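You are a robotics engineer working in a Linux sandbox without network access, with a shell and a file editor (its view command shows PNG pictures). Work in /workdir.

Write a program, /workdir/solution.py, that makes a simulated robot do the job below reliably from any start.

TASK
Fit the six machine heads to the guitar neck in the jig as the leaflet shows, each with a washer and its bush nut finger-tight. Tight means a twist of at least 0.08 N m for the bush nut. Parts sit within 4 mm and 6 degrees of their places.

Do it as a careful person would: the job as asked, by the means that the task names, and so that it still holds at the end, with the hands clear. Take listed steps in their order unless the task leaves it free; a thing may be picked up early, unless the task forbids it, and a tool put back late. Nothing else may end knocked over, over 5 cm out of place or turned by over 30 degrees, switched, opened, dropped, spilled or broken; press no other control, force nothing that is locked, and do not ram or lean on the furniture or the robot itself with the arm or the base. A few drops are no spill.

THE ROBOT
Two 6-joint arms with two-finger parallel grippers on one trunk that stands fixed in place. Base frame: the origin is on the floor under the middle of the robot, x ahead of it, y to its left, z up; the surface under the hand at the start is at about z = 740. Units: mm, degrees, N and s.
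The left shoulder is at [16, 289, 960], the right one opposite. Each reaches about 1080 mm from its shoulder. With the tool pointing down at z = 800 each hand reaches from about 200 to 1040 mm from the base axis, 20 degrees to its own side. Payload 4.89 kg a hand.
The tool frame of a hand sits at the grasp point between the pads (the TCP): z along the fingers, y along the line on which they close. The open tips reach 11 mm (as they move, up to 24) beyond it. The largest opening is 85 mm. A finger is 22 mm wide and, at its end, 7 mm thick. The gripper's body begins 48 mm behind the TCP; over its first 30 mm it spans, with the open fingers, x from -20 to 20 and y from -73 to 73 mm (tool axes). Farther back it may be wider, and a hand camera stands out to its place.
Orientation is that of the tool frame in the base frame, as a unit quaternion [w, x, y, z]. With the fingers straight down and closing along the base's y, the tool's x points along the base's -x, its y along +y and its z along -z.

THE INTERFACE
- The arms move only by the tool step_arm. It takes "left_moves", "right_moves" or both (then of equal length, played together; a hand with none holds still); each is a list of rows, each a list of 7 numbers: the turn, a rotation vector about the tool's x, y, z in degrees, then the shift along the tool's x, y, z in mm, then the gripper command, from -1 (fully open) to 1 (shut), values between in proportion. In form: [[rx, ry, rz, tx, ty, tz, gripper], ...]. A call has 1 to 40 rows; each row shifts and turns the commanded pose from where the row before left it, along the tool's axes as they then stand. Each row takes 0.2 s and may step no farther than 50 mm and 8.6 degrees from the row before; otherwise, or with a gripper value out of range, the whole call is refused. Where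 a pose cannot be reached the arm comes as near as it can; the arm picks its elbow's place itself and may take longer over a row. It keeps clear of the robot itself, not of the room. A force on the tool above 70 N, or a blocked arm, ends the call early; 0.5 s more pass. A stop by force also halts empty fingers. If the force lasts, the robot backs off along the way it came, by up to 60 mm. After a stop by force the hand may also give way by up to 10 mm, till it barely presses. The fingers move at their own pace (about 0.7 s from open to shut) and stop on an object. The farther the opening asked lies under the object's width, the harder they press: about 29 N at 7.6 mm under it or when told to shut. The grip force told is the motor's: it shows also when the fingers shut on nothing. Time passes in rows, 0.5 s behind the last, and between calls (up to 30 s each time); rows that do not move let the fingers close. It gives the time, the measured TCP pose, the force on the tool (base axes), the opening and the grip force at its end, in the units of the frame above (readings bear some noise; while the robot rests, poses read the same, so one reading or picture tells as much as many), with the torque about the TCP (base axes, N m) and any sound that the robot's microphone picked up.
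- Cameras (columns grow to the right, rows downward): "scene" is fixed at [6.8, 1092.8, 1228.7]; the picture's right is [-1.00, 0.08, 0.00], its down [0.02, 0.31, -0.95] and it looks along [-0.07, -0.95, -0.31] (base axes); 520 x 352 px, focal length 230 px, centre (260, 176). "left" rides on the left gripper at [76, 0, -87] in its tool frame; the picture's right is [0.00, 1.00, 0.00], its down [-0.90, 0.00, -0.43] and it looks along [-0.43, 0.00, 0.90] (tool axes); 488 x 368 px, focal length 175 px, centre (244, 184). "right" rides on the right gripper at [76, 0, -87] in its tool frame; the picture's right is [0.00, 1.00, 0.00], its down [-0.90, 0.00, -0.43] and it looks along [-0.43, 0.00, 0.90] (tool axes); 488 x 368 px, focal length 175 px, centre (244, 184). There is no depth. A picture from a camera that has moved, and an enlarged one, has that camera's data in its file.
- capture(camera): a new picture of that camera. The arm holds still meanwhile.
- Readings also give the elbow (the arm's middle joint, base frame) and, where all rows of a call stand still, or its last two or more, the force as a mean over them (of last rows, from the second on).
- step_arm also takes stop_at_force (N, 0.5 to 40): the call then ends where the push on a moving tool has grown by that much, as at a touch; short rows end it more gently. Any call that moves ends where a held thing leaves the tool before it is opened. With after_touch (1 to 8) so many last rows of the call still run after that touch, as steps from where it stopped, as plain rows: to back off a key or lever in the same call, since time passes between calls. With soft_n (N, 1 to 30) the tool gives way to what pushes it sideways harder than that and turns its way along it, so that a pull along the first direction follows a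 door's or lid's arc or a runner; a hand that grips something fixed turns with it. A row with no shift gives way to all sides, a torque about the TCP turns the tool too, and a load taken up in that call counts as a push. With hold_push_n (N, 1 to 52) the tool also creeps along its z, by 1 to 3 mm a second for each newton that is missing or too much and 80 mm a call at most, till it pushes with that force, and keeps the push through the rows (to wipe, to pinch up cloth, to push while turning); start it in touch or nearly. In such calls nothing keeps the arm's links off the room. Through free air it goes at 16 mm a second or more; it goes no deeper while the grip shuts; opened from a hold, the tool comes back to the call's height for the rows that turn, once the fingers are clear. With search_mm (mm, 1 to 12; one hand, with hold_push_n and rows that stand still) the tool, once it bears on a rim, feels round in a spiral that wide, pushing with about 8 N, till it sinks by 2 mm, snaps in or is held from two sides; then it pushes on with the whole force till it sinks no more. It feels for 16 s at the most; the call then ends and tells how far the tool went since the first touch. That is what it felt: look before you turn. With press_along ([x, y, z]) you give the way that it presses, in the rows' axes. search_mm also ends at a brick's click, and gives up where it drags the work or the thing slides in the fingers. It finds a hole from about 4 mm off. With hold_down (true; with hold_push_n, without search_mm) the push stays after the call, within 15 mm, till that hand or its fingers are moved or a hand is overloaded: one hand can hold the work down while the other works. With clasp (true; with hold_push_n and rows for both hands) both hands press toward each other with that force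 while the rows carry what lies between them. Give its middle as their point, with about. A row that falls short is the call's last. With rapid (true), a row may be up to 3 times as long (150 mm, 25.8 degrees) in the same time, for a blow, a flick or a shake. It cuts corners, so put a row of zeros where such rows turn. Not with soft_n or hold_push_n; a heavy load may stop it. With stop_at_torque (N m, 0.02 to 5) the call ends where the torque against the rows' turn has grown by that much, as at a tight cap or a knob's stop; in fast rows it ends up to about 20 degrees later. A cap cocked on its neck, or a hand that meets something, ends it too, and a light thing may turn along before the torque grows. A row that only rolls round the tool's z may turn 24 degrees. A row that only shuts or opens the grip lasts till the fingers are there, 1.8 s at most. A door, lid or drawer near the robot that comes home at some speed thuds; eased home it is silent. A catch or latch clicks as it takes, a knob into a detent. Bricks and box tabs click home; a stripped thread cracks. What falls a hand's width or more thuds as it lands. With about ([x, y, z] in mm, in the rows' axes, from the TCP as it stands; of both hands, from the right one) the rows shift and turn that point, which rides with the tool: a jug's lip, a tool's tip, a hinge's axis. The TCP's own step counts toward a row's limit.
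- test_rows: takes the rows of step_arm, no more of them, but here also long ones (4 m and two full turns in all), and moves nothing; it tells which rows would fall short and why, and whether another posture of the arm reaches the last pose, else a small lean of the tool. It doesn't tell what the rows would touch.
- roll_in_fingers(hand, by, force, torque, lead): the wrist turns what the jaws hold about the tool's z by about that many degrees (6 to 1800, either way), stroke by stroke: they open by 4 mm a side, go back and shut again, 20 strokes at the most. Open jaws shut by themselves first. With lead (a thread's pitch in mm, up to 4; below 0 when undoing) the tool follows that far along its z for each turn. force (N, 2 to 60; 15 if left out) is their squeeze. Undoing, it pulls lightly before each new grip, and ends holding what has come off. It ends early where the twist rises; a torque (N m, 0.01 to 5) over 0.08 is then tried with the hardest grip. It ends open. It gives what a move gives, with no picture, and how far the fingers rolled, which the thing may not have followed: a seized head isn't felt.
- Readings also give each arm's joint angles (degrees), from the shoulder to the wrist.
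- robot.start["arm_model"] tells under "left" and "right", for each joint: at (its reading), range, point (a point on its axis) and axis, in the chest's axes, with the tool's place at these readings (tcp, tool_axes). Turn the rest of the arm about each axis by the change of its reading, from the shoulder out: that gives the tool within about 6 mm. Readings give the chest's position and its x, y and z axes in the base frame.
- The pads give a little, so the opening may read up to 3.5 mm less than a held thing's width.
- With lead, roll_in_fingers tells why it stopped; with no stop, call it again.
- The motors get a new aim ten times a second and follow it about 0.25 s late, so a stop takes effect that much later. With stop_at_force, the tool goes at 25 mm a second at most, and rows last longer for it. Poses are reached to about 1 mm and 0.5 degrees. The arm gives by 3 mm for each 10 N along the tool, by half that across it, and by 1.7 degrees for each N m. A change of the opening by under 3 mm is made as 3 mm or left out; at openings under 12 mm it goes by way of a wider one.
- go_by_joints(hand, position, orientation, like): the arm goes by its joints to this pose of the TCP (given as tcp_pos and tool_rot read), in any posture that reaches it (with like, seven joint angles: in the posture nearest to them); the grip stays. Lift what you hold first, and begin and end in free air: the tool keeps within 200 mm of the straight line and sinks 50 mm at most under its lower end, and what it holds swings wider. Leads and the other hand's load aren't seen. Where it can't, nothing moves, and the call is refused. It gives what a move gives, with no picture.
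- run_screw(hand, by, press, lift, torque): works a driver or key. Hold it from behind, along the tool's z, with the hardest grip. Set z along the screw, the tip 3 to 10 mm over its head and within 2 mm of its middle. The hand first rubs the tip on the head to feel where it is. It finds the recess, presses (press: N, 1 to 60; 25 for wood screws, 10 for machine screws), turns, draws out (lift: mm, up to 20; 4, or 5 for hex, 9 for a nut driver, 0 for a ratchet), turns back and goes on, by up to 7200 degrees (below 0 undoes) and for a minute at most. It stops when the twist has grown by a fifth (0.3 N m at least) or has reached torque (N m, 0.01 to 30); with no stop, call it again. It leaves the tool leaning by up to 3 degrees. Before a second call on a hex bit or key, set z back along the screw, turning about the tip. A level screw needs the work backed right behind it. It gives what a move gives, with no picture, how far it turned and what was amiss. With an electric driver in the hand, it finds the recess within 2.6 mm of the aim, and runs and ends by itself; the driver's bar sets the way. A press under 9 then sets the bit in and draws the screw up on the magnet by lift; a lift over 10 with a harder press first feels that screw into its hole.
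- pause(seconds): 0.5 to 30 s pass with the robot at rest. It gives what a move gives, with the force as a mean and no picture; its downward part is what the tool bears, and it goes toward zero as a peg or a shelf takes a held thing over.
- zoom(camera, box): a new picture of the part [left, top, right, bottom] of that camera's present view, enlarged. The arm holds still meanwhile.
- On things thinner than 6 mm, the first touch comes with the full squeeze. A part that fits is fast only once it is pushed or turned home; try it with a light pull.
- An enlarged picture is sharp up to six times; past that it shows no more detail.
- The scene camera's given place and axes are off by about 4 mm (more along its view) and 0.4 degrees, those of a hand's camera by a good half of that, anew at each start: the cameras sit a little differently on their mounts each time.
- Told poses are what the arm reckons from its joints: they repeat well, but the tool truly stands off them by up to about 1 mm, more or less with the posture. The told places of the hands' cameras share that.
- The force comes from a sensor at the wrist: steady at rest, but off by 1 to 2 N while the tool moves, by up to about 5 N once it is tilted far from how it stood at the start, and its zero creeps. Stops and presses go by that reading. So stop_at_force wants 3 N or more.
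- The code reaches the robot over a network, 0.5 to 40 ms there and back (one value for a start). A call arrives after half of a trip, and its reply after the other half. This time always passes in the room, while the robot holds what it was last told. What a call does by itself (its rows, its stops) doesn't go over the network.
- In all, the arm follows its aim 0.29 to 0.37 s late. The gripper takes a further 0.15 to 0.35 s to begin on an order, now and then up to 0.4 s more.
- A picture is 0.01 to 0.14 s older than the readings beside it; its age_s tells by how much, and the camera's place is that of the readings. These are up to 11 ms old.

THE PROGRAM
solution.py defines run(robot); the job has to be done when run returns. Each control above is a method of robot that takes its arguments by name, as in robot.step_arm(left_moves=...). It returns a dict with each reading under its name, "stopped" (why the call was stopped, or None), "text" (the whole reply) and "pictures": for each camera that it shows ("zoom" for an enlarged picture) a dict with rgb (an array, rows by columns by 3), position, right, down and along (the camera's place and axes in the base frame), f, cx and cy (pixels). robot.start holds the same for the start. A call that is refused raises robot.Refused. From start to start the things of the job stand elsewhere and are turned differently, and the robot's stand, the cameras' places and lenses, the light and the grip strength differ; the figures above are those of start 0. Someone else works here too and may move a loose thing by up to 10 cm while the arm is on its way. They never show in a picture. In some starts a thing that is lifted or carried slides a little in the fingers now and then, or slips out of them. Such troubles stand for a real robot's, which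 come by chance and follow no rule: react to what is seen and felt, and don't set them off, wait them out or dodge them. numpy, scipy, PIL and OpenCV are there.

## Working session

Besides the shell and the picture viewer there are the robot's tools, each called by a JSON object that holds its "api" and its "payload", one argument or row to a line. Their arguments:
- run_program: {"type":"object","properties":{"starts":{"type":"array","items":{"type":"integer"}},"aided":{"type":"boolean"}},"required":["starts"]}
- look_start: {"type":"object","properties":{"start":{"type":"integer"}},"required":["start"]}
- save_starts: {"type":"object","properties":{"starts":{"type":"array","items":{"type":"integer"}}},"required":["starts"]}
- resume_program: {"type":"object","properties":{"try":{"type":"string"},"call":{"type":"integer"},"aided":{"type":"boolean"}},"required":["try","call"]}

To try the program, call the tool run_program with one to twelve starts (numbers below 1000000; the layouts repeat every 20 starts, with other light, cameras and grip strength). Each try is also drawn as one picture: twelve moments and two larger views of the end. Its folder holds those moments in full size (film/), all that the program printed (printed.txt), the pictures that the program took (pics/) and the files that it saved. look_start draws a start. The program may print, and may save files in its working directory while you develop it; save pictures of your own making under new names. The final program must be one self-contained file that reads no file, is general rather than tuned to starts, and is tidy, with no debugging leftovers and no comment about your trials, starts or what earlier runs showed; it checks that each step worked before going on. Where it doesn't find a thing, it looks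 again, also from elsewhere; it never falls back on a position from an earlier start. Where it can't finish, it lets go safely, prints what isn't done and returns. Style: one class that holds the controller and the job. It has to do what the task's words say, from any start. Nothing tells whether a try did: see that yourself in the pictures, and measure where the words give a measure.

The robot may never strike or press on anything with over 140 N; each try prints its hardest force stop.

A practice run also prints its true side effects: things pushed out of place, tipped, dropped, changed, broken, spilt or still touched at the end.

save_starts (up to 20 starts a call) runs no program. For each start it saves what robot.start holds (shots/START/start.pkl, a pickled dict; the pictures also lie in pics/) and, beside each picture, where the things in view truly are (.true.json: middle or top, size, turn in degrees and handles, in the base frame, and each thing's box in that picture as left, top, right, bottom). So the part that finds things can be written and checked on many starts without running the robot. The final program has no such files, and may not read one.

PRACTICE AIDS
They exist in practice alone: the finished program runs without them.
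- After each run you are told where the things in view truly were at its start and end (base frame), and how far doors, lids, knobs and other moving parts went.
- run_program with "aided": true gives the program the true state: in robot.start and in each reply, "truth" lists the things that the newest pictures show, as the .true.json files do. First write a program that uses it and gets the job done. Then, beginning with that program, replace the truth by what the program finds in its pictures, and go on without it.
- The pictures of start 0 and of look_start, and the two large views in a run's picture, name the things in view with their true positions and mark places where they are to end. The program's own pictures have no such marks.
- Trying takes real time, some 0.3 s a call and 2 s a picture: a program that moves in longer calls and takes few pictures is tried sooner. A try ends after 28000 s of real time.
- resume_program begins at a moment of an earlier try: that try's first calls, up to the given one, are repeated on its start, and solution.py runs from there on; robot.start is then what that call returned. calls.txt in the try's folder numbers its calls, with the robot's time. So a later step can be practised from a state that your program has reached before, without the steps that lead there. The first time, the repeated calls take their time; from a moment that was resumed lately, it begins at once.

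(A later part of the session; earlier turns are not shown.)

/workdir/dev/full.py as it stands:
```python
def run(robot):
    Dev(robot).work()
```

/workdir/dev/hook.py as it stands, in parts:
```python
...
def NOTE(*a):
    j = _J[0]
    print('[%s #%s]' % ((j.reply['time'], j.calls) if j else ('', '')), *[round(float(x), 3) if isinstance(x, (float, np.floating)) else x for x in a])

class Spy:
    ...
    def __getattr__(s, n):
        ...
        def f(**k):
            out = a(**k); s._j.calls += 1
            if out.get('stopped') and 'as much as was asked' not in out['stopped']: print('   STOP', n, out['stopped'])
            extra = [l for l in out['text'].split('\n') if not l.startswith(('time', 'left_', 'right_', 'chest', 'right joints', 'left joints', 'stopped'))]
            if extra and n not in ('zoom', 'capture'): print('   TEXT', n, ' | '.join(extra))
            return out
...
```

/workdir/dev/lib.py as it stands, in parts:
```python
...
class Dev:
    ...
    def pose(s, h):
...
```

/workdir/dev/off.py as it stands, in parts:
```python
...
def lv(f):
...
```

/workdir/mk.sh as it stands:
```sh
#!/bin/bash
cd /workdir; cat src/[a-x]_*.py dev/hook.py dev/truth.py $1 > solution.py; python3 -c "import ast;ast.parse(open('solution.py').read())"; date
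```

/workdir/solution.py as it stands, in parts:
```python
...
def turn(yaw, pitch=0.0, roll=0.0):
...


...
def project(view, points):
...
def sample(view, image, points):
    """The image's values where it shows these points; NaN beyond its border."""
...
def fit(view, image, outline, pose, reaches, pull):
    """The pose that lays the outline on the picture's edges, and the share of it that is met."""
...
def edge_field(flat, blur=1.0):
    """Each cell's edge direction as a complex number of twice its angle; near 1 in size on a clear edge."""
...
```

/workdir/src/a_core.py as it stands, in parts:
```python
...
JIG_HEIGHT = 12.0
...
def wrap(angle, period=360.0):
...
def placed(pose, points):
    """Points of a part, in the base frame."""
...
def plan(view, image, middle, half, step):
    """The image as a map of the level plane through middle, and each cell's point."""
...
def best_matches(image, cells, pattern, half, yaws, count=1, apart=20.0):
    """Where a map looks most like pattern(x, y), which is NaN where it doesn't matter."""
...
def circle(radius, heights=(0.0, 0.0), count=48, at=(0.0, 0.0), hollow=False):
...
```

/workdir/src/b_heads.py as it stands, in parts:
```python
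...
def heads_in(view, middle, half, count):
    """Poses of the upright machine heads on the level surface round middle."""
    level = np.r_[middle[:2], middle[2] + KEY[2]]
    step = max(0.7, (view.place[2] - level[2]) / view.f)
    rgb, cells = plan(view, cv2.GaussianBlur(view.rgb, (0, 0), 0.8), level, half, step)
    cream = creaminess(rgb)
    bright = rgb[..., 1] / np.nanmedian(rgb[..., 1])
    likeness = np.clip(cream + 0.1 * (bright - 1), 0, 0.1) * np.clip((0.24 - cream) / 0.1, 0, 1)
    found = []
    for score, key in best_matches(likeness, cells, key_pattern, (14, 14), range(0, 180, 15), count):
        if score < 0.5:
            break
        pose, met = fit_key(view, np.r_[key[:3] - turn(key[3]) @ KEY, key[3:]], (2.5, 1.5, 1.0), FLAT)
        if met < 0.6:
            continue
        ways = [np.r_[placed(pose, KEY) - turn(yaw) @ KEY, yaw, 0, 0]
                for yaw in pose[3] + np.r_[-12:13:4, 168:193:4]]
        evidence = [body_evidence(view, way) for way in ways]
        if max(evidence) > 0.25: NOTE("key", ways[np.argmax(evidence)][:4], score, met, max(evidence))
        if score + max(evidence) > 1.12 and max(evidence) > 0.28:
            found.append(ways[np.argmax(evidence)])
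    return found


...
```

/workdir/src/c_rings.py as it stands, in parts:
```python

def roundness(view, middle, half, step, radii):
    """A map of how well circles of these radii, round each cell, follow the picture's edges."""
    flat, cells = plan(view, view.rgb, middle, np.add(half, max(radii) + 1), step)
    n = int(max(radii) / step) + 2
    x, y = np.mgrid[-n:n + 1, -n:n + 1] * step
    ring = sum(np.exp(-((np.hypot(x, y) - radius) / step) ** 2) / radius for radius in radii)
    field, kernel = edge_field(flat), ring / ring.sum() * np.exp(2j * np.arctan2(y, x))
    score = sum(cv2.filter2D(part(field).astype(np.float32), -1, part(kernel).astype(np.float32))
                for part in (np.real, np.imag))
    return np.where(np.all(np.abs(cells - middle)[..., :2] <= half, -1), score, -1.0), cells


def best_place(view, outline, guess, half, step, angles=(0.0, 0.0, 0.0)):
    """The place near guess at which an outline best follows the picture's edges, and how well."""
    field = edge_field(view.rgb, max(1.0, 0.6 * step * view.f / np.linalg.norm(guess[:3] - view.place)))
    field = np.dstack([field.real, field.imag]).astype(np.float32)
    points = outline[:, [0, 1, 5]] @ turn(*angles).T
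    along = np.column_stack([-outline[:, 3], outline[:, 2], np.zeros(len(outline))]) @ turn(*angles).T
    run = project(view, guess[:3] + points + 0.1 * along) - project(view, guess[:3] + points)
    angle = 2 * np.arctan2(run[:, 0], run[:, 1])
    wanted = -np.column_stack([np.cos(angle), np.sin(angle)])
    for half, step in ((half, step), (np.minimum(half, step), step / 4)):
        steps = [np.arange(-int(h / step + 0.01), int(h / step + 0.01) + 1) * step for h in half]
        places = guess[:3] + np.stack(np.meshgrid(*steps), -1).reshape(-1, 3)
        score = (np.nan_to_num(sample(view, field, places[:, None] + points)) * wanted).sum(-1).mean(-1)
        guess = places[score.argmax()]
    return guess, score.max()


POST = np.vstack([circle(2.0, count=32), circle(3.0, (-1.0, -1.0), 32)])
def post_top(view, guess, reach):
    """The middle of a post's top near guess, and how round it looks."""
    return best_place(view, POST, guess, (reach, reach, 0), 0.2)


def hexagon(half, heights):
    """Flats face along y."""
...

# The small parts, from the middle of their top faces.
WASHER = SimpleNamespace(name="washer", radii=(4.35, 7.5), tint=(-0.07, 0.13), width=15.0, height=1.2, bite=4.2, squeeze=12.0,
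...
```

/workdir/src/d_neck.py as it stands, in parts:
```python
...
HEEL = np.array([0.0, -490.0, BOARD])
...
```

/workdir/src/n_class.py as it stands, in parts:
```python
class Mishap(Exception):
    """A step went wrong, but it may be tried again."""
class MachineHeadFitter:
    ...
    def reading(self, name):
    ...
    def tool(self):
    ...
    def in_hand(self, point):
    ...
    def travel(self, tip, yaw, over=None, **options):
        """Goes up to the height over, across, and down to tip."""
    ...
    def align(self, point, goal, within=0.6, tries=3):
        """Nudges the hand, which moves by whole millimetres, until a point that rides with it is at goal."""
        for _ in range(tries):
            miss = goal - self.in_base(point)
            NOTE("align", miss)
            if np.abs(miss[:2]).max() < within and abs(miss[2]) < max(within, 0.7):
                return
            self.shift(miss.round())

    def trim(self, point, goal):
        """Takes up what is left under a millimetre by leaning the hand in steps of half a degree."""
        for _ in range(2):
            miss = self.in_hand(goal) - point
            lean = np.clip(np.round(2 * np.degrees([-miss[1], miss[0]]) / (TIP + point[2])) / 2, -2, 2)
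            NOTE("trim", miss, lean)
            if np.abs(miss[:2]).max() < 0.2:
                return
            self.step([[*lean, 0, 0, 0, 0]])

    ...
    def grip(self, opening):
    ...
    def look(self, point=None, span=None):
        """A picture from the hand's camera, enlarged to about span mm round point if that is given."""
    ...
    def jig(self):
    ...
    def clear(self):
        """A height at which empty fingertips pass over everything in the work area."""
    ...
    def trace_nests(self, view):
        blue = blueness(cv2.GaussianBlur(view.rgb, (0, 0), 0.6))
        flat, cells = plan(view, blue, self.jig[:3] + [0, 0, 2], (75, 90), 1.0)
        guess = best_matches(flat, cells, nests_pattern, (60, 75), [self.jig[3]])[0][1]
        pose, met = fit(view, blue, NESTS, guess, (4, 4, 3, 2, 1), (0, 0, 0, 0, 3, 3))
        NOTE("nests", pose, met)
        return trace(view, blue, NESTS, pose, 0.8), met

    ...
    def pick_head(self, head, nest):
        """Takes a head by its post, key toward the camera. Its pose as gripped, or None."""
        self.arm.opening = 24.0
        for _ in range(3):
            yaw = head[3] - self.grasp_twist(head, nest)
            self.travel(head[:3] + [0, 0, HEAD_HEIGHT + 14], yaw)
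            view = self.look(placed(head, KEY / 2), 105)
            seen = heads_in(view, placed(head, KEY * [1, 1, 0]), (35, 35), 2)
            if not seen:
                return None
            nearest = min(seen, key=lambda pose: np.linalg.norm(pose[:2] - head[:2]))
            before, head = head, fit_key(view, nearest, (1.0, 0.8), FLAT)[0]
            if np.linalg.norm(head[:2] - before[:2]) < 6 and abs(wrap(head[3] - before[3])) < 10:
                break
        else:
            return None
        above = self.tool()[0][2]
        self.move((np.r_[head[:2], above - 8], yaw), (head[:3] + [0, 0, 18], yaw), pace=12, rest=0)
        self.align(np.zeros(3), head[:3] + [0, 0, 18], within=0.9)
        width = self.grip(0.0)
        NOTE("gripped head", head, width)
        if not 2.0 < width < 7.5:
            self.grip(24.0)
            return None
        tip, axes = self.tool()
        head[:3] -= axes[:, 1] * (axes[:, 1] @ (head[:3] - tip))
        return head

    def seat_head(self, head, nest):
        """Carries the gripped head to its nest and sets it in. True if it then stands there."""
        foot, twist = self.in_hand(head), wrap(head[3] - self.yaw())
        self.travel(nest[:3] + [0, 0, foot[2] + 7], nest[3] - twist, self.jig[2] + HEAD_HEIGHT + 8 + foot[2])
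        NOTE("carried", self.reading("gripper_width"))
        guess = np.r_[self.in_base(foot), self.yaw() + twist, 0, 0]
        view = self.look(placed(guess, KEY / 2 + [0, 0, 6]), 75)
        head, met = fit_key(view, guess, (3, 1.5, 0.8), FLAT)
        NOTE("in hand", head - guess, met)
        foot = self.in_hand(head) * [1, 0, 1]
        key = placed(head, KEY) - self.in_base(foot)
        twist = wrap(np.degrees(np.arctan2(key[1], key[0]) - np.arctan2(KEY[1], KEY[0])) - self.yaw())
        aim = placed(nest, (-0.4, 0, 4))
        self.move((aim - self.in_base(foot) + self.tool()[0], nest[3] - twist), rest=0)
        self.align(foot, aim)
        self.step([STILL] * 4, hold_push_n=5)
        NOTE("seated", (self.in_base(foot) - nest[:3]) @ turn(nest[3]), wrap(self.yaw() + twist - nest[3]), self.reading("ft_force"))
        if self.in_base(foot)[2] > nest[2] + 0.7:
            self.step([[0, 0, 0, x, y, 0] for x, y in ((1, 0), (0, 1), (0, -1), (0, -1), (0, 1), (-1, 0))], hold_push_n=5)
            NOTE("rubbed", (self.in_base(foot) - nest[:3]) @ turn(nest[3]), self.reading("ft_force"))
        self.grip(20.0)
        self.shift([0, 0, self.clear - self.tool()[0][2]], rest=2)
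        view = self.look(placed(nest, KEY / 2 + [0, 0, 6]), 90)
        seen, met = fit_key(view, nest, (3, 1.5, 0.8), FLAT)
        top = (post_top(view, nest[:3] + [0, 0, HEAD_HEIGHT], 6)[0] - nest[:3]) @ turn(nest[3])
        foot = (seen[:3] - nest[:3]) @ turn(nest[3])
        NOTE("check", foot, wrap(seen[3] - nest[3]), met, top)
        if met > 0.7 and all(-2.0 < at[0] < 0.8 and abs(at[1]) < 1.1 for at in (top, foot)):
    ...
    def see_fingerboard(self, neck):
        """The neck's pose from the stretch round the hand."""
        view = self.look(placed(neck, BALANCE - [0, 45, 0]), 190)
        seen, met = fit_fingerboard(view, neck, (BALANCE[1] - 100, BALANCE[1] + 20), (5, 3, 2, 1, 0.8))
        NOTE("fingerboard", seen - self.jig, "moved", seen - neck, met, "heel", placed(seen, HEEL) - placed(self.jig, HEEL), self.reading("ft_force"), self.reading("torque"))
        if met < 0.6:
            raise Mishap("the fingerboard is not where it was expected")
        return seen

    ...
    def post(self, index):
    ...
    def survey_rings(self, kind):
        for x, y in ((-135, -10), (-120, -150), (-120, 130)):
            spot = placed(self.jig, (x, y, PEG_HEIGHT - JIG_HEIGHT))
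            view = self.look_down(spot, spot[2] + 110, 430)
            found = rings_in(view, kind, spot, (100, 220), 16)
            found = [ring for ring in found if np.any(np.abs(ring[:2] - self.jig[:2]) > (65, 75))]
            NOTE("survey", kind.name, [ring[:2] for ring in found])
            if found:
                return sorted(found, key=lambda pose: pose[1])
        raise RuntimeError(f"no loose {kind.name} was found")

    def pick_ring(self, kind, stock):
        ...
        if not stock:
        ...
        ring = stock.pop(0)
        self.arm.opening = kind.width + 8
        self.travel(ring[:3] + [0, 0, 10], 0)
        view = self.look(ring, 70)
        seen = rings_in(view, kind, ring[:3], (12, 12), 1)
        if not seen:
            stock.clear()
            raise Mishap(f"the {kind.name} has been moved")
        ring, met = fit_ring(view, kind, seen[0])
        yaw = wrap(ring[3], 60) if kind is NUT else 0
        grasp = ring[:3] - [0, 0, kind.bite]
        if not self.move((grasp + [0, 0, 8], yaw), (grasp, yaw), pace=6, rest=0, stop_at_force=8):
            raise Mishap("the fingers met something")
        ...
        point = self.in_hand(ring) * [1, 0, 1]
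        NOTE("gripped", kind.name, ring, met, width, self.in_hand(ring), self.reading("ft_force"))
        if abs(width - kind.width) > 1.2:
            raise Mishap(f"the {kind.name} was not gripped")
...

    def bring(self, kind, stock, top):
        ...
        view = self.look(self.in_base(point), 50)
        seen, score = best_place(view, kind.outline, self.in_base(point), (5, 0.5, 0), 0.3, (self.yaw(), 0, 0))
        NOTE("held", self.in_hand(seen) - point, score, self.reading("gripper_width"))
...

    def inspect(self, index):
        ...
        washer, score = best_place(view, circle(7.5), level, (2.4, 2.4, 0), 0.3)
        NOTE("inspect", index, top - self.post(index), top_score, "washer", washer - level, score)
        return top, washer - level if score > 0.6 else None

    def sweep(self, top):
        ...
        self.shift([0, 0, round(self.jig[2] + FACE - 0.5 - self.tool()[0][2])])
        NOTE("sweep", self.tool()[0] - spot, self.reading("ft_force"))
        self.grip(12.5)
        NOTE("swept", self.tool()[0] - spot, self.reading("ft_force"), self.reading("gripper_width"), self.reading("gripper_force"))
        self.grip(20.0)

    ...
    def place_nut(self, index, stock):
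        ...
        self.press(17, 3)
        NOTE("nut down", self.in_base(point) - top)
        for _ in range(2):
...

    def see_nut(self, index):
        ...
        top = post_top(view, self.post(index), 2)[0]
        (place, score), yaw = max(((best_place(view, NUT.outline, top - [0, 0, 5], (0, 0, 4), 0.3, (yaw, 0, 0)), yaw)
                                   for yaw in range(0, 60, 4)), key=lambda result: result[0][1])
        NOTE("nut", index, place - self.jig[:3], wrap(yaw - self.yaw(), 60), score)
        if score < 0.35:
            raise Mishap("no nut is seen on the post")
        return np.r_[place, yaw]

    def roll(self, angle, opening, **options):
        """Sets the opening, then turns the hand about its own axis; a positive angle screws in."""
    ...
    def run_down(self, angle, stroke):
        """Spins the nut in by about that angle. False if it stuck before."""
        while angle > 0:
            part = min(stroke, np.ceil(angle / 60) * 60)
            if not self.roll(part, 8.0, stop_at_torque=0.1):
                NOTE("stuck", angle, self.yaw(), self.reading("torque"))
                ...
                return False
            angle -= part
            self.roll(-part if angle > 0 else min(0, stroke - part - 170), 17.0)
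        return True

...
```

```bash
cd /workdir && cp -r src tmp/src_020 && python3 - <<'EOF'
import re
p='src/c_rings.py'; s=open(p).read()
a=s.index('def roundness'); b=s.index('def best_place')
s=s[:a]+s[b:]
a=s.index('# The small parts'); 
s=s[:a]+'''# The small parts, from the middle of their top faces. bite is how far the fingertips go below those.
WASHER = SimpleNamespace(name="washer", radii=(4.35, 7.5), width=15.0, height=1.2, bite=4.2, squeeze=12.0, yaws=[0],
                         outline=np.vstack([circle(7.5, (-0.6, 0)), circle(4.35, (-0.6, 0), hollow=True)]))
NUT = SimpleNamespace(name="bush nut", radii=(3.1, 5.8), width=11.0, height=9.5, bite=4.2, squeeze=3.0,
                      yaws=range(-30, 30, 3), outline=np.vstack([hexagon(5.5, (0, 0)), circle(3.1, count=24, hollow=True)]))
PEG_HEIGHT = 17.3           # the top of a washer or nut on its peg, above the bench
FACE = 24.8                 # the seated headstock's face, above the jig
SEATED = 30.4               # a tight nut's top, above the jig
THREAD = 4.5                # its way down from the start of the thread
PITCH = 0.75
TWIST = 0.15                # N m, well over the 0.08 that counts as tight


def rings_in(view, kind, middle, half, count):
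    """The places, level with middle, that look most like a bright washer or nut, each with its score."""
    def pattern(x, y):
        radius = np.hypot(x, y)
        return np.where(radius < 10.5, (radius > kind.radii[0]) & (radius < kind.radii[1]), np.nan)

    flat, cells = plan(view, np.log(view.rgb[..., 0] + 20), middle, half, 0.6)
    return [(score, pose[:3]) for score, pose in best_matches(flat, cells, pattern, (11, 11), [0], count, 12)]


def fit_ring(view, kind, guess, half):
    """The pose near guess of a level washer or nut, and how well its outline is met."""
    place, score, yaw = max(((*best_place(view, kind.outline, guess, half, 0.3, (yaw, 0, 0)), yaw) for yaw in kind.yaws),
                            key=lambda result: result[1])
    return np.r_[place, yaw, 0, 0], score
'''
open(p,'w').write(s)

p='src/n_class.py'; s=open(p).read()
s=s.replace('''            found = rings_in(view, kind, spot, (100, 220), 16)
            found = [ring for ring in found if np.any(np.abs(ring[:2] - self.jig[:2]) > (65, 75))]
            NOTE("survey", kind.name, [ring[:2] for ring in found])
''','''            found = [ring for score, ring in rings_in(view, kind, spot, (110, 230), 12)
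                     if score > 0.65 and np.any(np.abs(ring[:2] - self.jig[:2]) > (65, 85))]
            NOTE("survey", kind.name, len(found))
''')
s=s.replace('''        self.travel(ring[:3] + [0, 0, 10], 0)
        view = self.look(ring, 70)
        seen = rings_in(view, kind, ring[:3], (12, 12), 1)
        if not seen:
            stock.clear()
            raise Mishap(f"the {kind.name} has been moved")
        ring, met = fit_ring(view, kind, seen[0])
        yaw = wrap(ring[3], 60) if kind is NUT else 0
        grasp = ring[:3] - [0, 0, kind.bite]
''','''        self.travel(ring + [0, 0, 10], 0)
        view = self.look(ring, 70)
        ring, met = fit_ring(view, kind, rings_in(view, kind, ring, (22, 22), 1)[0][1], (1, 1, 0))
        if met < 0.75:
            stock.clear()
            raise Mishap(f"the {kind.name} has been moved")
        grasp, yaw = ring[:3] - [0, 0, kind.bite], ring[3]
''')
s=s.replace('''        NOTE("gripped", kind.name, ring, met, width, self.in_hand(ring), self.reading("ft_force"))
''','')
s=s.replace('''            NOTE("align", miss)
''','')
s=s.replace('''            NOTE("trim", miss, lean)
''','')
s=s.replace('''        (place, score), yaw = max(((best_place(view, NUT.outline, top - [0, 0, 5], (0, 0, 4), 0.3, (yaw, 0, 0)), yaw)
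                                   for yaw in range(0, 60, 4)), key=lambda result: result[0][1])
        NOTE("nut", index, place - self.jig[:3], wrap(yaw - self.yaw(), 60), score)
        if score < 0.35:
            raise Mishap("no nut is seen on the post")
        return np.r_[place, yaw]
''','''        nut, met = fit_ring(view, NUT, top - [0, 0, 5], (0, 0, 4))
        NOTE("nut", index, nut[2] - self.jig[2], met)
        if met < 0.35:
            raise Mishap("no nut is seen on the post")
        return nut
''')
s=s.replace('''        NOTE("sweep", self.tool()[0] - spot, self.reading("ft_force"))
        self.grip(12.5)
        NOTE("swept", self.tool()[0] - spot, self.reading("ft_force"), self.reading("gripper_width"), self.reading("gripper_force"))
''','''        self.grip(13.0)
''')
s=s.replace('''        while angle > 0:
            part = min(stroke, np.ceil(angle / 60) * 60)
''','''        spot = self.tool()[0]; LOG = []
        while angle > 0:
            self.align(np.zeros(3), spot, within=0.9)
            part = min(stroke, np.ceil(angle / 60) * 60)
''')
s=s.replace('''            angle -= part
            self.roll(-part if angle > 0 else min(0, stroke - part - 170), 17.0)
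''','''            angle -= part; LOG.append(self.tool()[0][2] - spot[2])
            self.roll(-part if angle > 0 else min(0, stroke - part - 170), 17.0); LOG.append(self.tool()[0][2] - spot[2])
        NOTE("strokes", spot[2] - self.jig[2], np.round(LOG, 1), self.tool()[0] - spot)
''')
for pat in ['NOTE("key"','NOTE("nests"','NOTE("carried"','NOTE("gripped head"','NOTE("seated"','NOTE("rubbed"','NOTE("nut down"']:
    s='\n'.join(l for l in s.split('\n') if pat not in l)
s=s.replace('''NOTE("fingerboard", seen - self.jig, "moved", seen - neck, met, "heel", placed(seen, HEEL) - placed(self.jig, HEEL), self.reading("ft_force"), self.reading("torque"))''','''NOTE("fingerboard", (seen - self.jig).round(1), np.abs(seen - neck).max(), met)''')
s=s.replace('''NOTE("inspect", index, top - self.post(index), top_score, "washer", washer - level, score)''','''NOTE("inspect", index, (washer - level)[:2], score)''')
open(p,'w').write(s)
p='src/b_heads.py'; s=open(p).read()
s='\n'.join(l for l in s.split('\n') if 'NOTE("key"' not in l)
open(p,'w').write(s)

p='dev/hook.py'; s=open(p).read()
s=s.replace('''    print('[%s #%s]' % ((j.reply['time'], j.calls) if j else ('', '')), *[round(float(x), 3) if isinstance(x, (float, np.floating)) else x for x in a])
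''','''    line = ['[%s #%s]' % ((j.reply['time'], j.calls) if j else ('', '')), *[round(float(x), 2) if isinstance(x, (float, np.floating)) else x for x in a]]
    with open('log.txt', 'a') as f: print(*line, file=f)
    if str(a[0]).isupper() and a[0] not in ('STATE', 'TEXT', 'STOP'): print(*line)
''')
s=s.replace("print('   STOP', n, out['stopped'])","NOTE('STOP', n, out['stopped'])").replace("print('   TEXT', n, ' | '.join(extra))","NOTE('TEXT', n, ' | '.join(extra))")
open(p,'w').write(s)
EOF
./mk.sh dev/full.py; cat > tmp/r3.py <<'EOF'
exec(open('/workdir/dev/off.py').read())
import time
for f in sorted(glob.glob('runs/02*/v*_survey_rings.pkl'))[::3]:
    v=lv(f); t=time.time()
    spot=placed(v.jig,(-135,-10,PEG_HEIGHT-JIG_HEIGHT))
    print(f,[np.round([s for s,p in rings_in(v,k,spot,(110,230),8)],2) for k in (WASHER,NUT)],round(time.time()-t,2))
for f in sorted(glob.glob('runs/02*/v*_pick_ring.pkl'))[::7]:
    v=lv(f); t=time.time()
    spot=np.r_[v.tool[0][:2],v.jig[2]+PEG_HEIGHT-JIG_HEIGHT]
    print(f,[round(fit_ring(v,k,rings_in(v,k,spot,(22,22),1)[0][1],(1,1,0))[1],2) for k in (WASHER,NUT)],round(time.time()-t,2))
EOF
python3 tmp/r3.py
```

```text
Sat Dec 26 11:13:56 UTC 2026
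runs/020_start1/v136_survey_rings.pkl [array([0.87, 0.87, 0.86, 0.85, 0.83, 0.83, 0.5 , 0.49]), array([0.83, 0.83, 0.83, 0.83, 0.82, 0.81, 0.47, 0.46])] 0.47
runs/020_start1/v214_survey_rings.pkl [array([0.87, 0.83, 0.82, 0.5 , 0.49, 0.49, 0.48, 0.48]), array([0.83, 0.83, 0.83, 0.82, 0.82, 0.81, 0.47, 0.45])] 0.42
runs/020_start2/v237_survey_rings.pkl [array([0.49, 0.48, 0.48, 0.47, 0.47, 0.47, 0.46, 0.45]), array([0.85, 0.84, 0.84, 0.83, 0.82, 0.82, 0.47, 0.46])] 0.42
runs/020_start5/v133_survey_rings.pkl [array([0.85, 0.84, 0.84, 0.83, 0.82, 0.81, 0.52, 0.52]), array([0.81, 0.81, 0.81, 0.81, 0.8 , 0.8 , 0.47, 0.47])] 0.44
runs/020_start5/v444_survey_rings.pkl [array([0.5 , 0.45, 0.45, 0.45, 0.31, 0.3 , 0.29, 0.27]), array([0.8 , 0.47, 0.47, 0.44, 0.35, 0.32, 0.3 , 0.3 ])] 0.43
runs/020_start6/v131_survey_rings.pkl [array([0.85, 0.85, 0.83, 0.83, 0.83, 0.83, 0.49, 0.49]), array([0.83, 0.82, 0.82, 0.82, 0.82, 0.81, 0.47, 0.47])] 0.43
runs/020_start6/v245_survey_rings.pkl [array([0.83, 0.49, 0.48, 0.48, 0.48, 0.47, 0.47, 0.47]), array([0.83, 0.83, 0.83, 0.83, 0.82, 0.8 , 0.48, 0.46])] 0.43
runs/020_start7/v262_survey_rings.pkl [array([0.53, 0.52, 0.52, 0.52, 0.52, 0.51, 0.49, 0.46]), array([0.81, 0.81, 0.8 , 0.8 , 0.79, 0.78, 0.47, 0.46])] 0.43
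runs/020_start7/v468_survey_rings.pkl [array([0.53, 0.47, 0.46, 0.45, 0.41, 0.33, 0.32, 0.31]), array([0.79, 0.47, 0.47, 0.47, 0.46, 0.32, 0.31, 0.31])] 0.43
runs/020_start1/v138_pick_ring.pkl [np.float64(0.99), np.float64(0.11)] 1.42
runs/020_start1/v223_pick_ring.pkl [np.float64(0.12), np.float64(0.99)] 1.38
runs/020_start2/v239_pick_ring.pkl [np.float64(0.02), np.float64(0.99)] 1.33
runs/020_start4/v152_pick_ring.pkl [np.float64(0.99), np.float64(0.11)] 1.33
runs/020_start4/v342_pick_ring.pkl [np.float64(0.03), np.float64(0.98)] 1.37
runs/020_start5/v186_pick_ring.pkl [np.float64(0.99), np.float64(0.11)] 1.36
runs/020_start5/v393_pick_ring.pkl [np.float64(0.17), np.float64(0.98)] 1.37
runs/020_start6/v155_pick_ring.pkl [np.float64(0.99), np.float64(0.09)] 1.4
runs/020_start6/v247_pick_ring.pkl [np.float64(0.16), np.float64(0.99)] 1.44
runs/020_start7/v242_pick_ring.pkl [np.float64(0.99), np.float64(0.1)] 1.42
runs/020_start7/v452_pick_ring.pkl [np.float64(0.14), np.float64(0.27)] 1.39
```

```bash
cd /workdir && python3 - <<'EOF'
p='src/c_rings.py'; s=open(p).read()
a=s.index('def best_place'); b=s.index('POST = ')
s=s[:a]+'''def best_place(view, outline, guess, half, step, yaws=(0.0,)):
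    """The level pose near guess at which an outline best follows the picture's edges, and how well."""
    field = edge_field(view.rgb, max(1.0, 0.6 * step * view.f / np.linalg.norm(guess[:3] - view.place)))
    field = np.dstack([field.real, field.imag]).astype(np.float32)

    def search(place, yaw, half, step):
        points = outline[:, [0, 1, 5]] @ turn(yaw).T
        along = np.column_stack([-outline[:, 3], outline[:, 2], np.zeros(len(outline))]) @ turn(yaw).T
        run = project(view, place + points + 0.1 * along) - project(view, place + points)
        angle = 2 * np.arctan2(run[:, 0], run[:, 1])
        wanted = -np.column_stack([np.cos(angle), np.sin(angle)])
        steps = [np.arange(-int(h / step + 0.01), int(h / step + 0.01) + 1) * step for h in half]
        places = place + np.stack(np.meshgrid(*steps), -1).reshape(-1, 3)
        score = (np.nan_to_num(sample(view, field, places[:, None] + points)) * wanted).sum(-1).mean(-1)
        return np.r_[places[score.argmax()], yaw, 0, 0], score.max()

    rough = [search(guess[:3], yaw, half, step)[0] for yaw in yaws]
    return max((search(pose[:3], pose[3], np.minimum(half, step), step / 4) for pose in rough), key=lambda fit: fit[1])


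'''+s[b:]
s=s.replace('''    return best_place(view, POST, guess, (reach, reach, 0), 0.2)
''','''    top, met = best_place(view, POST, guess, (reach, reach, 0), 0.2)
    return top[:3], met
''')
s=s[:s.index('\n\ndef fit_ring')]
open(p,'w').write(s)
p='src/n_class.py'; s=open(p).read()
s=s.replace("fit_ring(view, kind, rings_in(view, kind, ring, (22, 22), 1)[0][1], (1, 1, 0))","best_place(view, kind.outline, rings_in(view, kind, ring, (22, 22), 1)[0][1], (1, 1, 0), 0.3, kind.yaws)")
s=s.replace("fit_ring(view, NUT, top - [0, 0, 5], (0, 0, 4))","best_place(view, NUT.outline, top - [0, 0, 5], (0, 0, 4), 0.3, NUT.yaws)")
s=s.replace("(5, 0.5, 0), 0.3, (self.yaw(), 0, 0))","(5, 0.5, 0), 0.3, [self.yaw()])")
s=s.replace('''(washer - level)[:2], score)
        return top, washer - level if score > 0.6 else None''','''(washer[:3] - level)[:2], score)
        return top, washer[:3] - level if score > 0.6 else None''')
open(p,'w').write(s)
EOF
sed -i 's/fit_ring(v,k,rings_in(v,k,spot,(22,22),1)\[0\]\[1\],(1,1,0))/best_place(v,k.outline,rings_in(v,k,spot,(22,22),1)[0][1],(1,1,0),0.3,k.yaws)/' tmp/r3.py; python3 tmp/r3.py | tail -5; ./mk.sh dev/full.py; grep -n "best_place\|fit_ring" solution.py
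```

```text
runs/020_start5/v393_pick_ring.pkl [np.float64(0.17), np.float64(0.98)] 0.19
runs/020_start6/v155_pick_ring.pkl [np.float64(0.99), np.float64(0.09)] 0.19
runs/020_start6/v247_pick_ring.pkl [np.float64(0.16), np.float64(0.99)] 0.18
runs/020_start7/v242_pick_ring.pkl [np.float64(0.99), np.float64(0.1)] 0.18
runs/020_start7/v452_pick_ring.pkl [np.float64(0.14), np.float64(0.27)] 0.18
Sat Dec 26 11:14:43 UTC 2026
264:def best_place(view, outline, guess, half, step, yaws=(0.0,)):
289:    top, met = best_place(view, POST, guess, (reach, reach, 0), 0.2)
847:        ring, met = best_place(view, kind.outline, rings_in(view, kind, ring, (22, 22), 1)[0][1], (1, 1, 0), 0.3, kind.yaws)
868:        seen, score = best_place(view, kind.outline, self.in_base(point), (5, 0.5, 0), 0.3, [self.yaw()])
883:        washer, score = best_place(view, circle(7.5), level, (2.4, 2.4, 0), 0.3)
950:        nut, met = best_place(view, NUT.outline, top - [0, 0, 5], (0, 0, 4), 0.3, NUT.yaws)
```

{"api": "run_program", "payload": {
  "starts": [8,10,11,12,13,14]
}}

```text
start 8: the program ran to its end; ended at 1076 s after 519 calls; force stops 0; side effects: none; picture: runs/021_start8/film.png
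truly, at the start (base frame, mm): guitar neck middle [807.0, -156.0, 779.0], turned -95.0 degrees; machine head middle [578.0, 326.0, 759.0], turned 12.0 degrees; washer middle [521.0, 236.0, 757.0], turned -98.0 degrees; machine head middle [508.0, -73.0, 759.0], turned 109.0 degrees; washer middle [515.0, 195.0, 757.0], turned -98.0 degrees; machine head middle [529.0, -125.0, 759.0], turned -93.0 degrees; washer middle [509.0, 153.0, 757.0], turned -98.0 degrees; machine head middle [508.0, -212.0, 759.0], turned -28.0 degrees; washer middle [502.0, 112.0, 757.0], turned -98.0 degrees; machine head middle [495.0, -443.0, 759.0], turned -48.0 degrees; washer middle [496.0, 70.0, 757.0], turned -98.0 degrees; machine head middle [522.0, -336.0, 759.0], turned -137.0 degrees; washer middle [490.0, 29.0, 757.0], turned -98.0 degrees; bush nut middle [555.0, 231.0, 753.0], turned -98.0 degrees; bush nut middle [548.0, 190.0, 753.0], turned -98.0 degrees; bush nut middle [542.0, 148.0, 753.0], turned -98.0 degrees
truly, at the end (base frame, mm): guitar neck middle [647.0, -80.0, 777.0], turned -90.0 degrees; machine head middle [608.0, 201.0, 771.0], turned 90.0 degrees; washer middle [621.0, 114.0, 778.0], turned -98.0 degrees; machine head middle [607.0, 158.0, 771.0], turned 91.0 degrees; washer middle [621.0, 156.0, 778.0], turned -101.0 degrees; machine head middle [686.0, 198.0, 771.0], turned -91.0 degrees; washer middle [621.0, 199.0, 777.0], turned -103.0 degrees; machine head middle [687.0, 155.0, 771.0], turned -90.0 degrees; washer middle [673.0, 114.0, 778.0], turned -99.0 degrees; machine head middle [686.0, 112.0, 771.0], turned -91.0 degrees; machine head middle [608.0, 115.0, 771.0], turned 89.0 degrees; bush nut middle [621.0, 114.0, 778.0], turned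 -127.0 degrees; bush nut middle [621.0, 156.0, 778.0], turned -126.0 degrees; bush nut middle [621.0, 199.0, 778.0], turned -142.0 degrees; bush nut middle [673.0, 113.0, 778.0], turned -128.0 degrees; white parts box right lid wing middle [550.0, 509.0, 741.0], turned to 0.0 degrees (shut 90.0, open 0.0)
truly, parts that move: white parts box right lid wing turns from 90 (shut) to 0 (open) degrees: 0 at the start, 0 to 0 on the way, 0 at the end
[171.0 #92] MISHAP seat_head stopped in row 7 (right hand): the held thing left the tool; the commanded pose is now the measured one [ -94.95 -377.38   63.7 ] 0.0
[708.6 #382] MISHAP screw stopped in row 4 (left hand): the held thing left the tool; the commanded pose is now the measured one [ 25.75 -42.46  30.82] 8.8
All six machine heads are fitted and their bush nuts are tight.

start 10: the program ran to its end; ended at 1036 s after 496 calls; force stops 0; side effects: none; picture: runs/021_start10/film.png
truly, at the start (base frame, mm): guitar neck middle [727.0, -206.0, 779.0], turned -92.0 degrees; machine head middle [456.0, -202.0, 759.0], turned 82.0 degrees; washer middle [459.0, 140.0, 757.0], turned -91.0 degrees; machine head middle [433.0, -443.0, 759.0], turned 108.0 degrees; washer middle [458.0, 98.0, 757.0], turned -91.0 degrees; machine head middle [493.0, -264.0, 759.0], turned 157.0 degrees; washer middle [457.0, 56.0, 757.0], turned -91.0 degrees; machine head middle [427.0, -353.0, 759.0], turned -147.0 degrees; washer middle [456.0, 14.0, 757.0], turned -91.0 degrees; machine head middle [496.0, -376.0, 759.0], turned 28.0 degrees; washer middle [455.0, -28.0, 757.0], turned -91.0 degrees; machine head middle [472.0, -523.0, 759.0], turned 38.0 degrees; washer middle [454.0, -70.0, 757.0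], turned -91.0 degrees; bush nut middle [492.0, 97.0, 753.0], turned -91.0 degrees; bush nut middle [491.0, 55.0, 753.0], turned -91.0 degrees; bush nut middle [490.0, 13.0, 753.0], turned -91.0 degrees
truly, at the end (base frame, mm): guitar neck middle [597.0, -230.0, 777.0], turned -90.0 degrees; machine head middle [558.0, 51.0, 771.0], turned 89.0 degrees; washer middle [571.0, -36.0, 778.0], turned -93.0 degrees; machine head middle [636.0, 5.0, 771.0], turned -90.0 degrees; washer middle [571.0, 6.0, 778.0], turned -97.0 degrees; machine head middle [558.0, 8.0, 771.0], turned 90.0 degrees; washer middle [571.0, 50.0, 777.0], turned -91.0 degrees; machine head middle [636.0, 48.0, 771.0], turned -90.0 degrees; washer middle [623.0, -36.0, 778.0], turned -94.0 degrees; machine head middle [558.0, -34.0, 771.0], turned 88.0 degrees; washer middle [623.0, 7.0, 778.0], turned -91.0 degrees; machine head middle [636.0, -38.0, 771.0], turned -92.0 degrees; washer middle [623.0, 50.0, 777.0], turned -93.0 degrees; bush nut middle [571.0, -36.0, 778.0], turned -133.0 degrees; bush nut middle [571.0, 6.0, 778.0], turned -131.0 degrees; bush nut middle [571.0, 50.0, 778.0], turned -129.0 degrees
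All six machine heads are fitted and their bush nuts are tight.

start 11: the program ran to its end; ended at 396 s after 269 calls; force stops 0; side effects: none; picture: runs/021_start11/film.png
truly, at the start (base frame, mm): guitar neck middle [793.0, 51.0, 779.0], turned -85.0 degrees; machine head middle [469.0, -17.0, 759.0], turned 11.0 degrees; washer middle [518.0, 292.0, 757.0], turned -98.0 degrees; machine head middle [505.0, -93.0, 759.0], turned -139.0 degrees; washer middle [512.0, 251.0, 757.0], turned -98.0 degrees; machine head middle [477.0, -311.0, 759.0], turned 177.0 degrees; washer middle [506.0, 209.0, 757.0], turned -98.0 degrees; machine head middle [534.0, -12.0, 759.0], turned -70.0 degrees; washer middle [500.0, 168.0, 757.0], turned -98.0 degrees; machine head middle [532.0, -302.0, 759.0], turned 89.0 degrees; washer middle [494.0, 126.0, 757.0], turned -98.0 degrees; machine head middle [555.0, -203.0, 759.0], turned -143.0 degrees; washer middle [488.0, 84.0, 757.0], turned -98.0 degrees; bush nut middle [552.0, 288.0, 753.0], turned -98.0 degrees; bush nut middle [546.0, 246.0, 753.0], turned -98.0 degrees; bush nut middle [540.0, 204.0, 753.0], turned -98.0 degrees
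truly, at the end (base frame, mm): guitar neck middle [647.0, -30.0, 777.0], turned -90.0 degrees; washer middle [622.0, 251.0, 778.0], turned -98.0 degrees; machine head middle [608.0, 208.0, 771.0], turned 90.0 degrees; washer middle [527.0, 179.0, 749.0], turned -74.0 degrees; machine head middle [608.0, 165.0, 771.0], turned 90.0 degrees; machine head middle [608.0, 251.0, 771.0], turned 90.0 degrees; bush nut middle [552.0, 288.0, 753.0], turned -98.0 degrees; bush nut middle [546.0, 246.0, 753.0], turned -98.0 degrees; bush nut middle [534.0, 163.0, 753.0], turned -98.0 degrees; bush nut middle [528.0, 121.0, 753.0], turned -98.0 degrees; bush nut middle [522.0, 80.0, 753.0], turned -98.0 degrees; white parts box right lid wing middle [550.0, 559.0, 741.0], turned to 0.0 degrees (shut 90.0, open 0.0); white parts box right back ear middle [540.0, 665.0, 741.0], turned to 0.0 degrees (shut 90.0, open 0.0); white parts box lid middle [652.0, 562.0, 741.0], turned to 0.0 degrees (shut 90.0, open 0.0); white parts box lid flap middle [652.0, 465.0, 741.0], turned to 0.0 degrees (shut 90.0, open 0.0); white parts box back wall middle [652.0, 664.0, 741.0], turned to -0.0 degrees (shut 90.0, open 0.0)
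truly, parts that move: white parts box right lid wing turns from 90 (shut) to 0 (open) degrees: 0 at the start, 0 to 0 on the way, 0 at the end; white parts box right back ear turns from 90 (shut) to 0 (open) degrees: 0 at the start, 0 to 0 on the way, 0 at the end; white parts box lid turns from 90 (shut) to 0 (open) degrees: 0 at the start, 0 to 0 on the way, 0 at the end; white parts box lid flap turns from 90 (shut) to 0 (open) degrees: 0 at the start, 0 to 0 on the way, 0 at the end; white parts box back wall turns from 90 (shut) to 0 (open) degrees: -0 at the start, -0 to -0 on the way, -0 at the end
[282.1 #173] MISHAP place_washer stopped in row 3 (left hand): the held thing left the tool; the commanded pose is now the measured one [-112.53  -39.29   51.2 ] 11.7
[353.3 #232] MISHAP place_washer the fingers met something [-124.83  -26.84    5.  ] 23.1
[362.3 #240] MISHAP place_washer the fingers met something [-125.38  -26.79    5.1 ] 23.1
[369.7 #247] MISHAP place_washer the washer has been moved [-120.63  -26.05   14.5 ] 23.1
[378.8 #255] MISHAP place_washer the fingers met something [-124.74  -27.05    5.  ] 23.1
[388.1 #263] MISHAP place_washer the fingers met something [-125.29  -26.85    5.2 ] 22.8
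Stopped: 1 washers are not on their posts. Not done: the washers, the bush nuts.

start 12: the program ran to its end; ended at 1097 s after 511 calls; force stops 0; side effects: none; picture: runs/021_start12/film.png
truly, at the start (base frame, mm): guitar neck middle [740.0, -253.0, 779.0], turned -91.0 degrees; machine head middle [480.0, -122.0, 759.0], turned 72.0 degrees; machine head middle [443.0, -196.0, 759.0], turned 94.0 degrees; washer middle [458.0, 107.0, 757.0], turned -98.0 degrees; machine head middle [488.0, -242.0, 759.0], turned 86.0 degrees; washer middle [453.0, 66.0, 757.0], turned -98.0 degrees; machine head middle [454.0, -303.0, 759.0], turned 101.0 degrees; washer middle [447.0, 24.0, 757.0], turned -98.0 degrees; machine head middle [453.0, -367.0, 759.0], turned -111.0 degrees; washer middle [442.0, -17.0, 757.0], turned -98.0 degrees; machine head middle [451.0, -464.0, 759.0], turned 150.0 degrees; washer middle [436.0, -59.0, 757.0], turned -98.0 degrees; bush nut middle [498.0, 145.0, 753.0], turned -98.0 degrees; bush nut middle [492.0, 103.0, 753.0], turned -98.0 degrees; bush nut middle [487.0, 61.0, 753.0], turned -98.0 degrees; bush nut middle [481.0, 20.0, 753.0], turned -98.0 degrees
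truly, at the end (base frame, mm): guitar neck middle [597.0, -180.0, 777.0], turned -90.0 degrees; machine head middle [636.0, 12.0, 771.0], turned -91.0 degrees; washer middle [571.0, 13.0, 778.0], turned -108.0 degrees; machine head middle [557.0, 101.0, 771.0], turned 90.0 degrees; washer middle [571.0, 57.0, 778.0], turned -114.0 degrees; machine head middle [558.0, 15.0, 771.0], turned 90.0 degrees; washer middle [570.0, 99.0, 777.0], turned -136.0 degrees; machine head middle [557.0, 58.0, 771.0], turned 89.0 degrees; washer middle [623.0, 14.0, 778.0], turned -132.0 degrees; machine head middle [636.0, 98.0, 771.0], turned -90.0 degrees; washer middle [623.0, 57.0, 778.0], turned -100.0 degrees; washer middle [623.0, 100.0, 777.0], turned -100.0 degrees; bush nut middle [571.0, 13.0, 778.0], turned -123.0 degrees; bush nut middle [571.0, 57.0, 778.0], turned -128.0 degrees; bush nut middle [571.0, 99.0, 778.0], turned -137.0 degrees; bush nut middle [623.0, 14.0, 778.0], turned -151.0 degrees
All six machine heads are fitted and their bush nuts are tight.

start 13: the program ran to its end; ended at 1100 s after 515 calls; force stops 0; side effects: none; picture: runs/021_start13/film.png
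truly, at the start (base frame, mm): guitar neck middle [685.0, 15.0, 779.0], turned -92.0 degrees; machine head middle [440.0, -31.0, 759.0], turned -147.0 degrees; washer middle [417.0, 337.0, 757.0], turned -98.0 degrees; washer middle [412.0, 295.0, 757.0], turned -98.0 degrees; machine head middle [429.0, -90.0, 759.0], turned 94.0 degrees; washer middle [406.0, 254.0, 757.0], turned -98.0 degrees; machine head middle [430.0, -195.0, 759.0], turned 84.0 degrees; washer middle [401.0, 212.0, 757.0], turned -98.0 degrees; machine head middle [435.0, -263.0, 759.0], turned 119.0 degrees; washer middle [395.0, 170.0, 757.0], turned -98.0 degrees; machine head middle [411.0, -343.0, 759.0], turned 40.0 degrees; washer middle [390.0, 129.0, 757.0], turned -98.0 degrees; bush nut middle [451.0, 333.0, 753.0], turned -98.0 degrees; bush nut middle [446.0, 291.0, 753.0], turned -98.0 degrees; bush nut middle [440.0, 249.0, 753.0], turned -98.0 degrees; bush nut middle [434.0, 208.0, 753.0], turned -98.0 degrees
truly, at the end (base frame, mm): guitar neck middle [547.0, -30.0, 777.0], turned -90.0 degrees; machine head middle [587.0, 248.0, 771.0], turned -91.0 degrees; washer middle [521.0, 163.0, 778.0], turned -99.0 degrees; machine head middle [507.0, 251.0, 771.0], turned 89.0 degrees; machine head middle [508.0, 209.0, 771.0], turned 88.0 degrees; machine head middle [508.0, 165.0, 771.0], turned 89.0 degrees; machine head middle [586.0, 204.0, 771.0], turned -92.0 degrees; bush nut middle [521.0, 164.0, 778.0], turned -150.0 degrees; bush nut middle [521.0, 207.0, 778.0], turned -139.0 degrees; bush nut middle [521.0, 250.0, 778.0], turned -133.0 degrees; bush nut middle [573.0, 164.0, 778.0], turned -132.0 degrees; bush nut middle [573.0, 206.0, 778.0], turned -132.0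 degrees; bush nut middle [573.0, 249.0, 778.0], turned -130.0 degrees; white parts box right lid wing middle [450.0, 559.0, 741.0], turned to 0.0 degrees (shut 90.0, open 0.0); white parts box lid middle [552.0, 562.0, 741.0], turned to 0.0 degrees (shut 90.0, open 0.0); white parts box lid flap middle [552.0, 465.0, 741.0], turned to 0.0 degrees (shut 90.0, open 0.0)
truly, parts that move: white parts box right lid wing turns from 90 (shut) to 0 (open) degrees: 0 at the start, 0 to 0 on the way, 0 at the end; white parts box lid turns from 90 (shut) to 0 (open) degrees: 0 at the start, 0 to 0 on the way, 0 at the end; white parts box lid flap turns from 90 (shut) to 0 (open) degrees: 0 at the start, 0 to 0 on the way, 0 at the end; white parts box right back ear turns from 90 (shut) to 0 (open) degrees: 0 at the start, 0 to 0 on the way, 0 at the end
[156.4 #90] MISHAP seat_head stopped in row 5 (right hand): the held thing left the tool; the commanded pose is now the measured one [-178.91 -308.1    63.5 ] 0.0
All six machine heads are fitted and their bush nuts are tight.

start 14: the program ran to its end; ended at 353 s after 232 calls; force stops 0; side effects: none; picture: runs/021_start14/film.png
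truly, at the start (base frame, mm): guitar neck middle [809.0, -167.0, 779.0], turned -89.0 degrees; machine head middle [523.0, -106.0, 759.0], turned 90.0 degrees; washer middle [520.0, 160.0, 757.0], turned -94.0 degrees; machine head middle [530.0, -216.0, 759.0], turned 95.0 degrees; washer middle [517.0, 118.0, 757.0], turned -94.0 degrees; machine head middle [479.0, -288.0, 759.0], turned -144.0 degrees; washer middle [514.0, 76.0, 757.0], turned -94.0 degrees; machine head middle [555.0, -347.0, 759.0], turned 48.0 degrees; washer middle [511.0, 34.0, 757.0], turned -94.0 degrees; machine head middle [516.0, -453.0, 759.0], turned 68.0 degrees; washer middle [508.0, -8.0, 757.0], turned -94.0 degrees; machine head middle [494.0, -387.0, 759.0], turned 14.0 degrees; washer middle [505.0, -49.0, 757.0], turned -94.0 degrees; bush nut middle [554.0, 158.0, 753.0], turned -94.0 degrees; bush nut middle [551.0, 116.0, 753.0], turned -94.0 degrees; bush nut middle [548.0, 74.0, 753.0], turned -94.0 degrees
truly, at the end (base frame, mm): guitar neck middle [647.0, -180.0, 777.0], turned -90.0 degrees; machine head middle [686.0, 55.0, 771.0], turned -90.0 degrees; washer middle [621.0, 57.0, 778.0], turned -94.0 degrees; machine head middle [607.0, 58.0, 771.0], turned 90.0 degrees; washer middle [621.0, 99.0, 778.0], turned -95.0 degrees; machine head middle [686.0, 98.0, 771.0], turned -90.0 degrees; washer middle [635.0, 86.0, 778.0], turned 37.0 degrees; machine head middle [607.0, 101.0, 771.0], turned 90.0 degrees; washer middle [673.0, 13.0, 778.0], turned -96.0 degrees; machine head middle [686.0, 12.0, 771.0], turned -90.0 degrees; washer middle [673.0, 56.0, 778.0], turned -97.0 degrees; machine head middle [608.0, 15.0, 771.0], turned 90.0 degrees; washer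 middle [673.0, 100.0, 778.0], turned -94.0 degrees; bush nut middle [554.0, 158.0, 753.0], turned -94.0 degrees; bush nut middle [551.0, 116.0, 753.0], turned -94.0 degrees; bush nut middle [548.0, 74.0, 753.0], turned -94.0 degrees
[293.4 #183] MISHAP place_washer stopped in row 8 (left hand): the held thing left the tool; the commanded pose is now the measured one [-26.24  42.75  38.4 ] 11.5
Stopped: no loose washer was found. Not done: the washers, the bush nuts.
```

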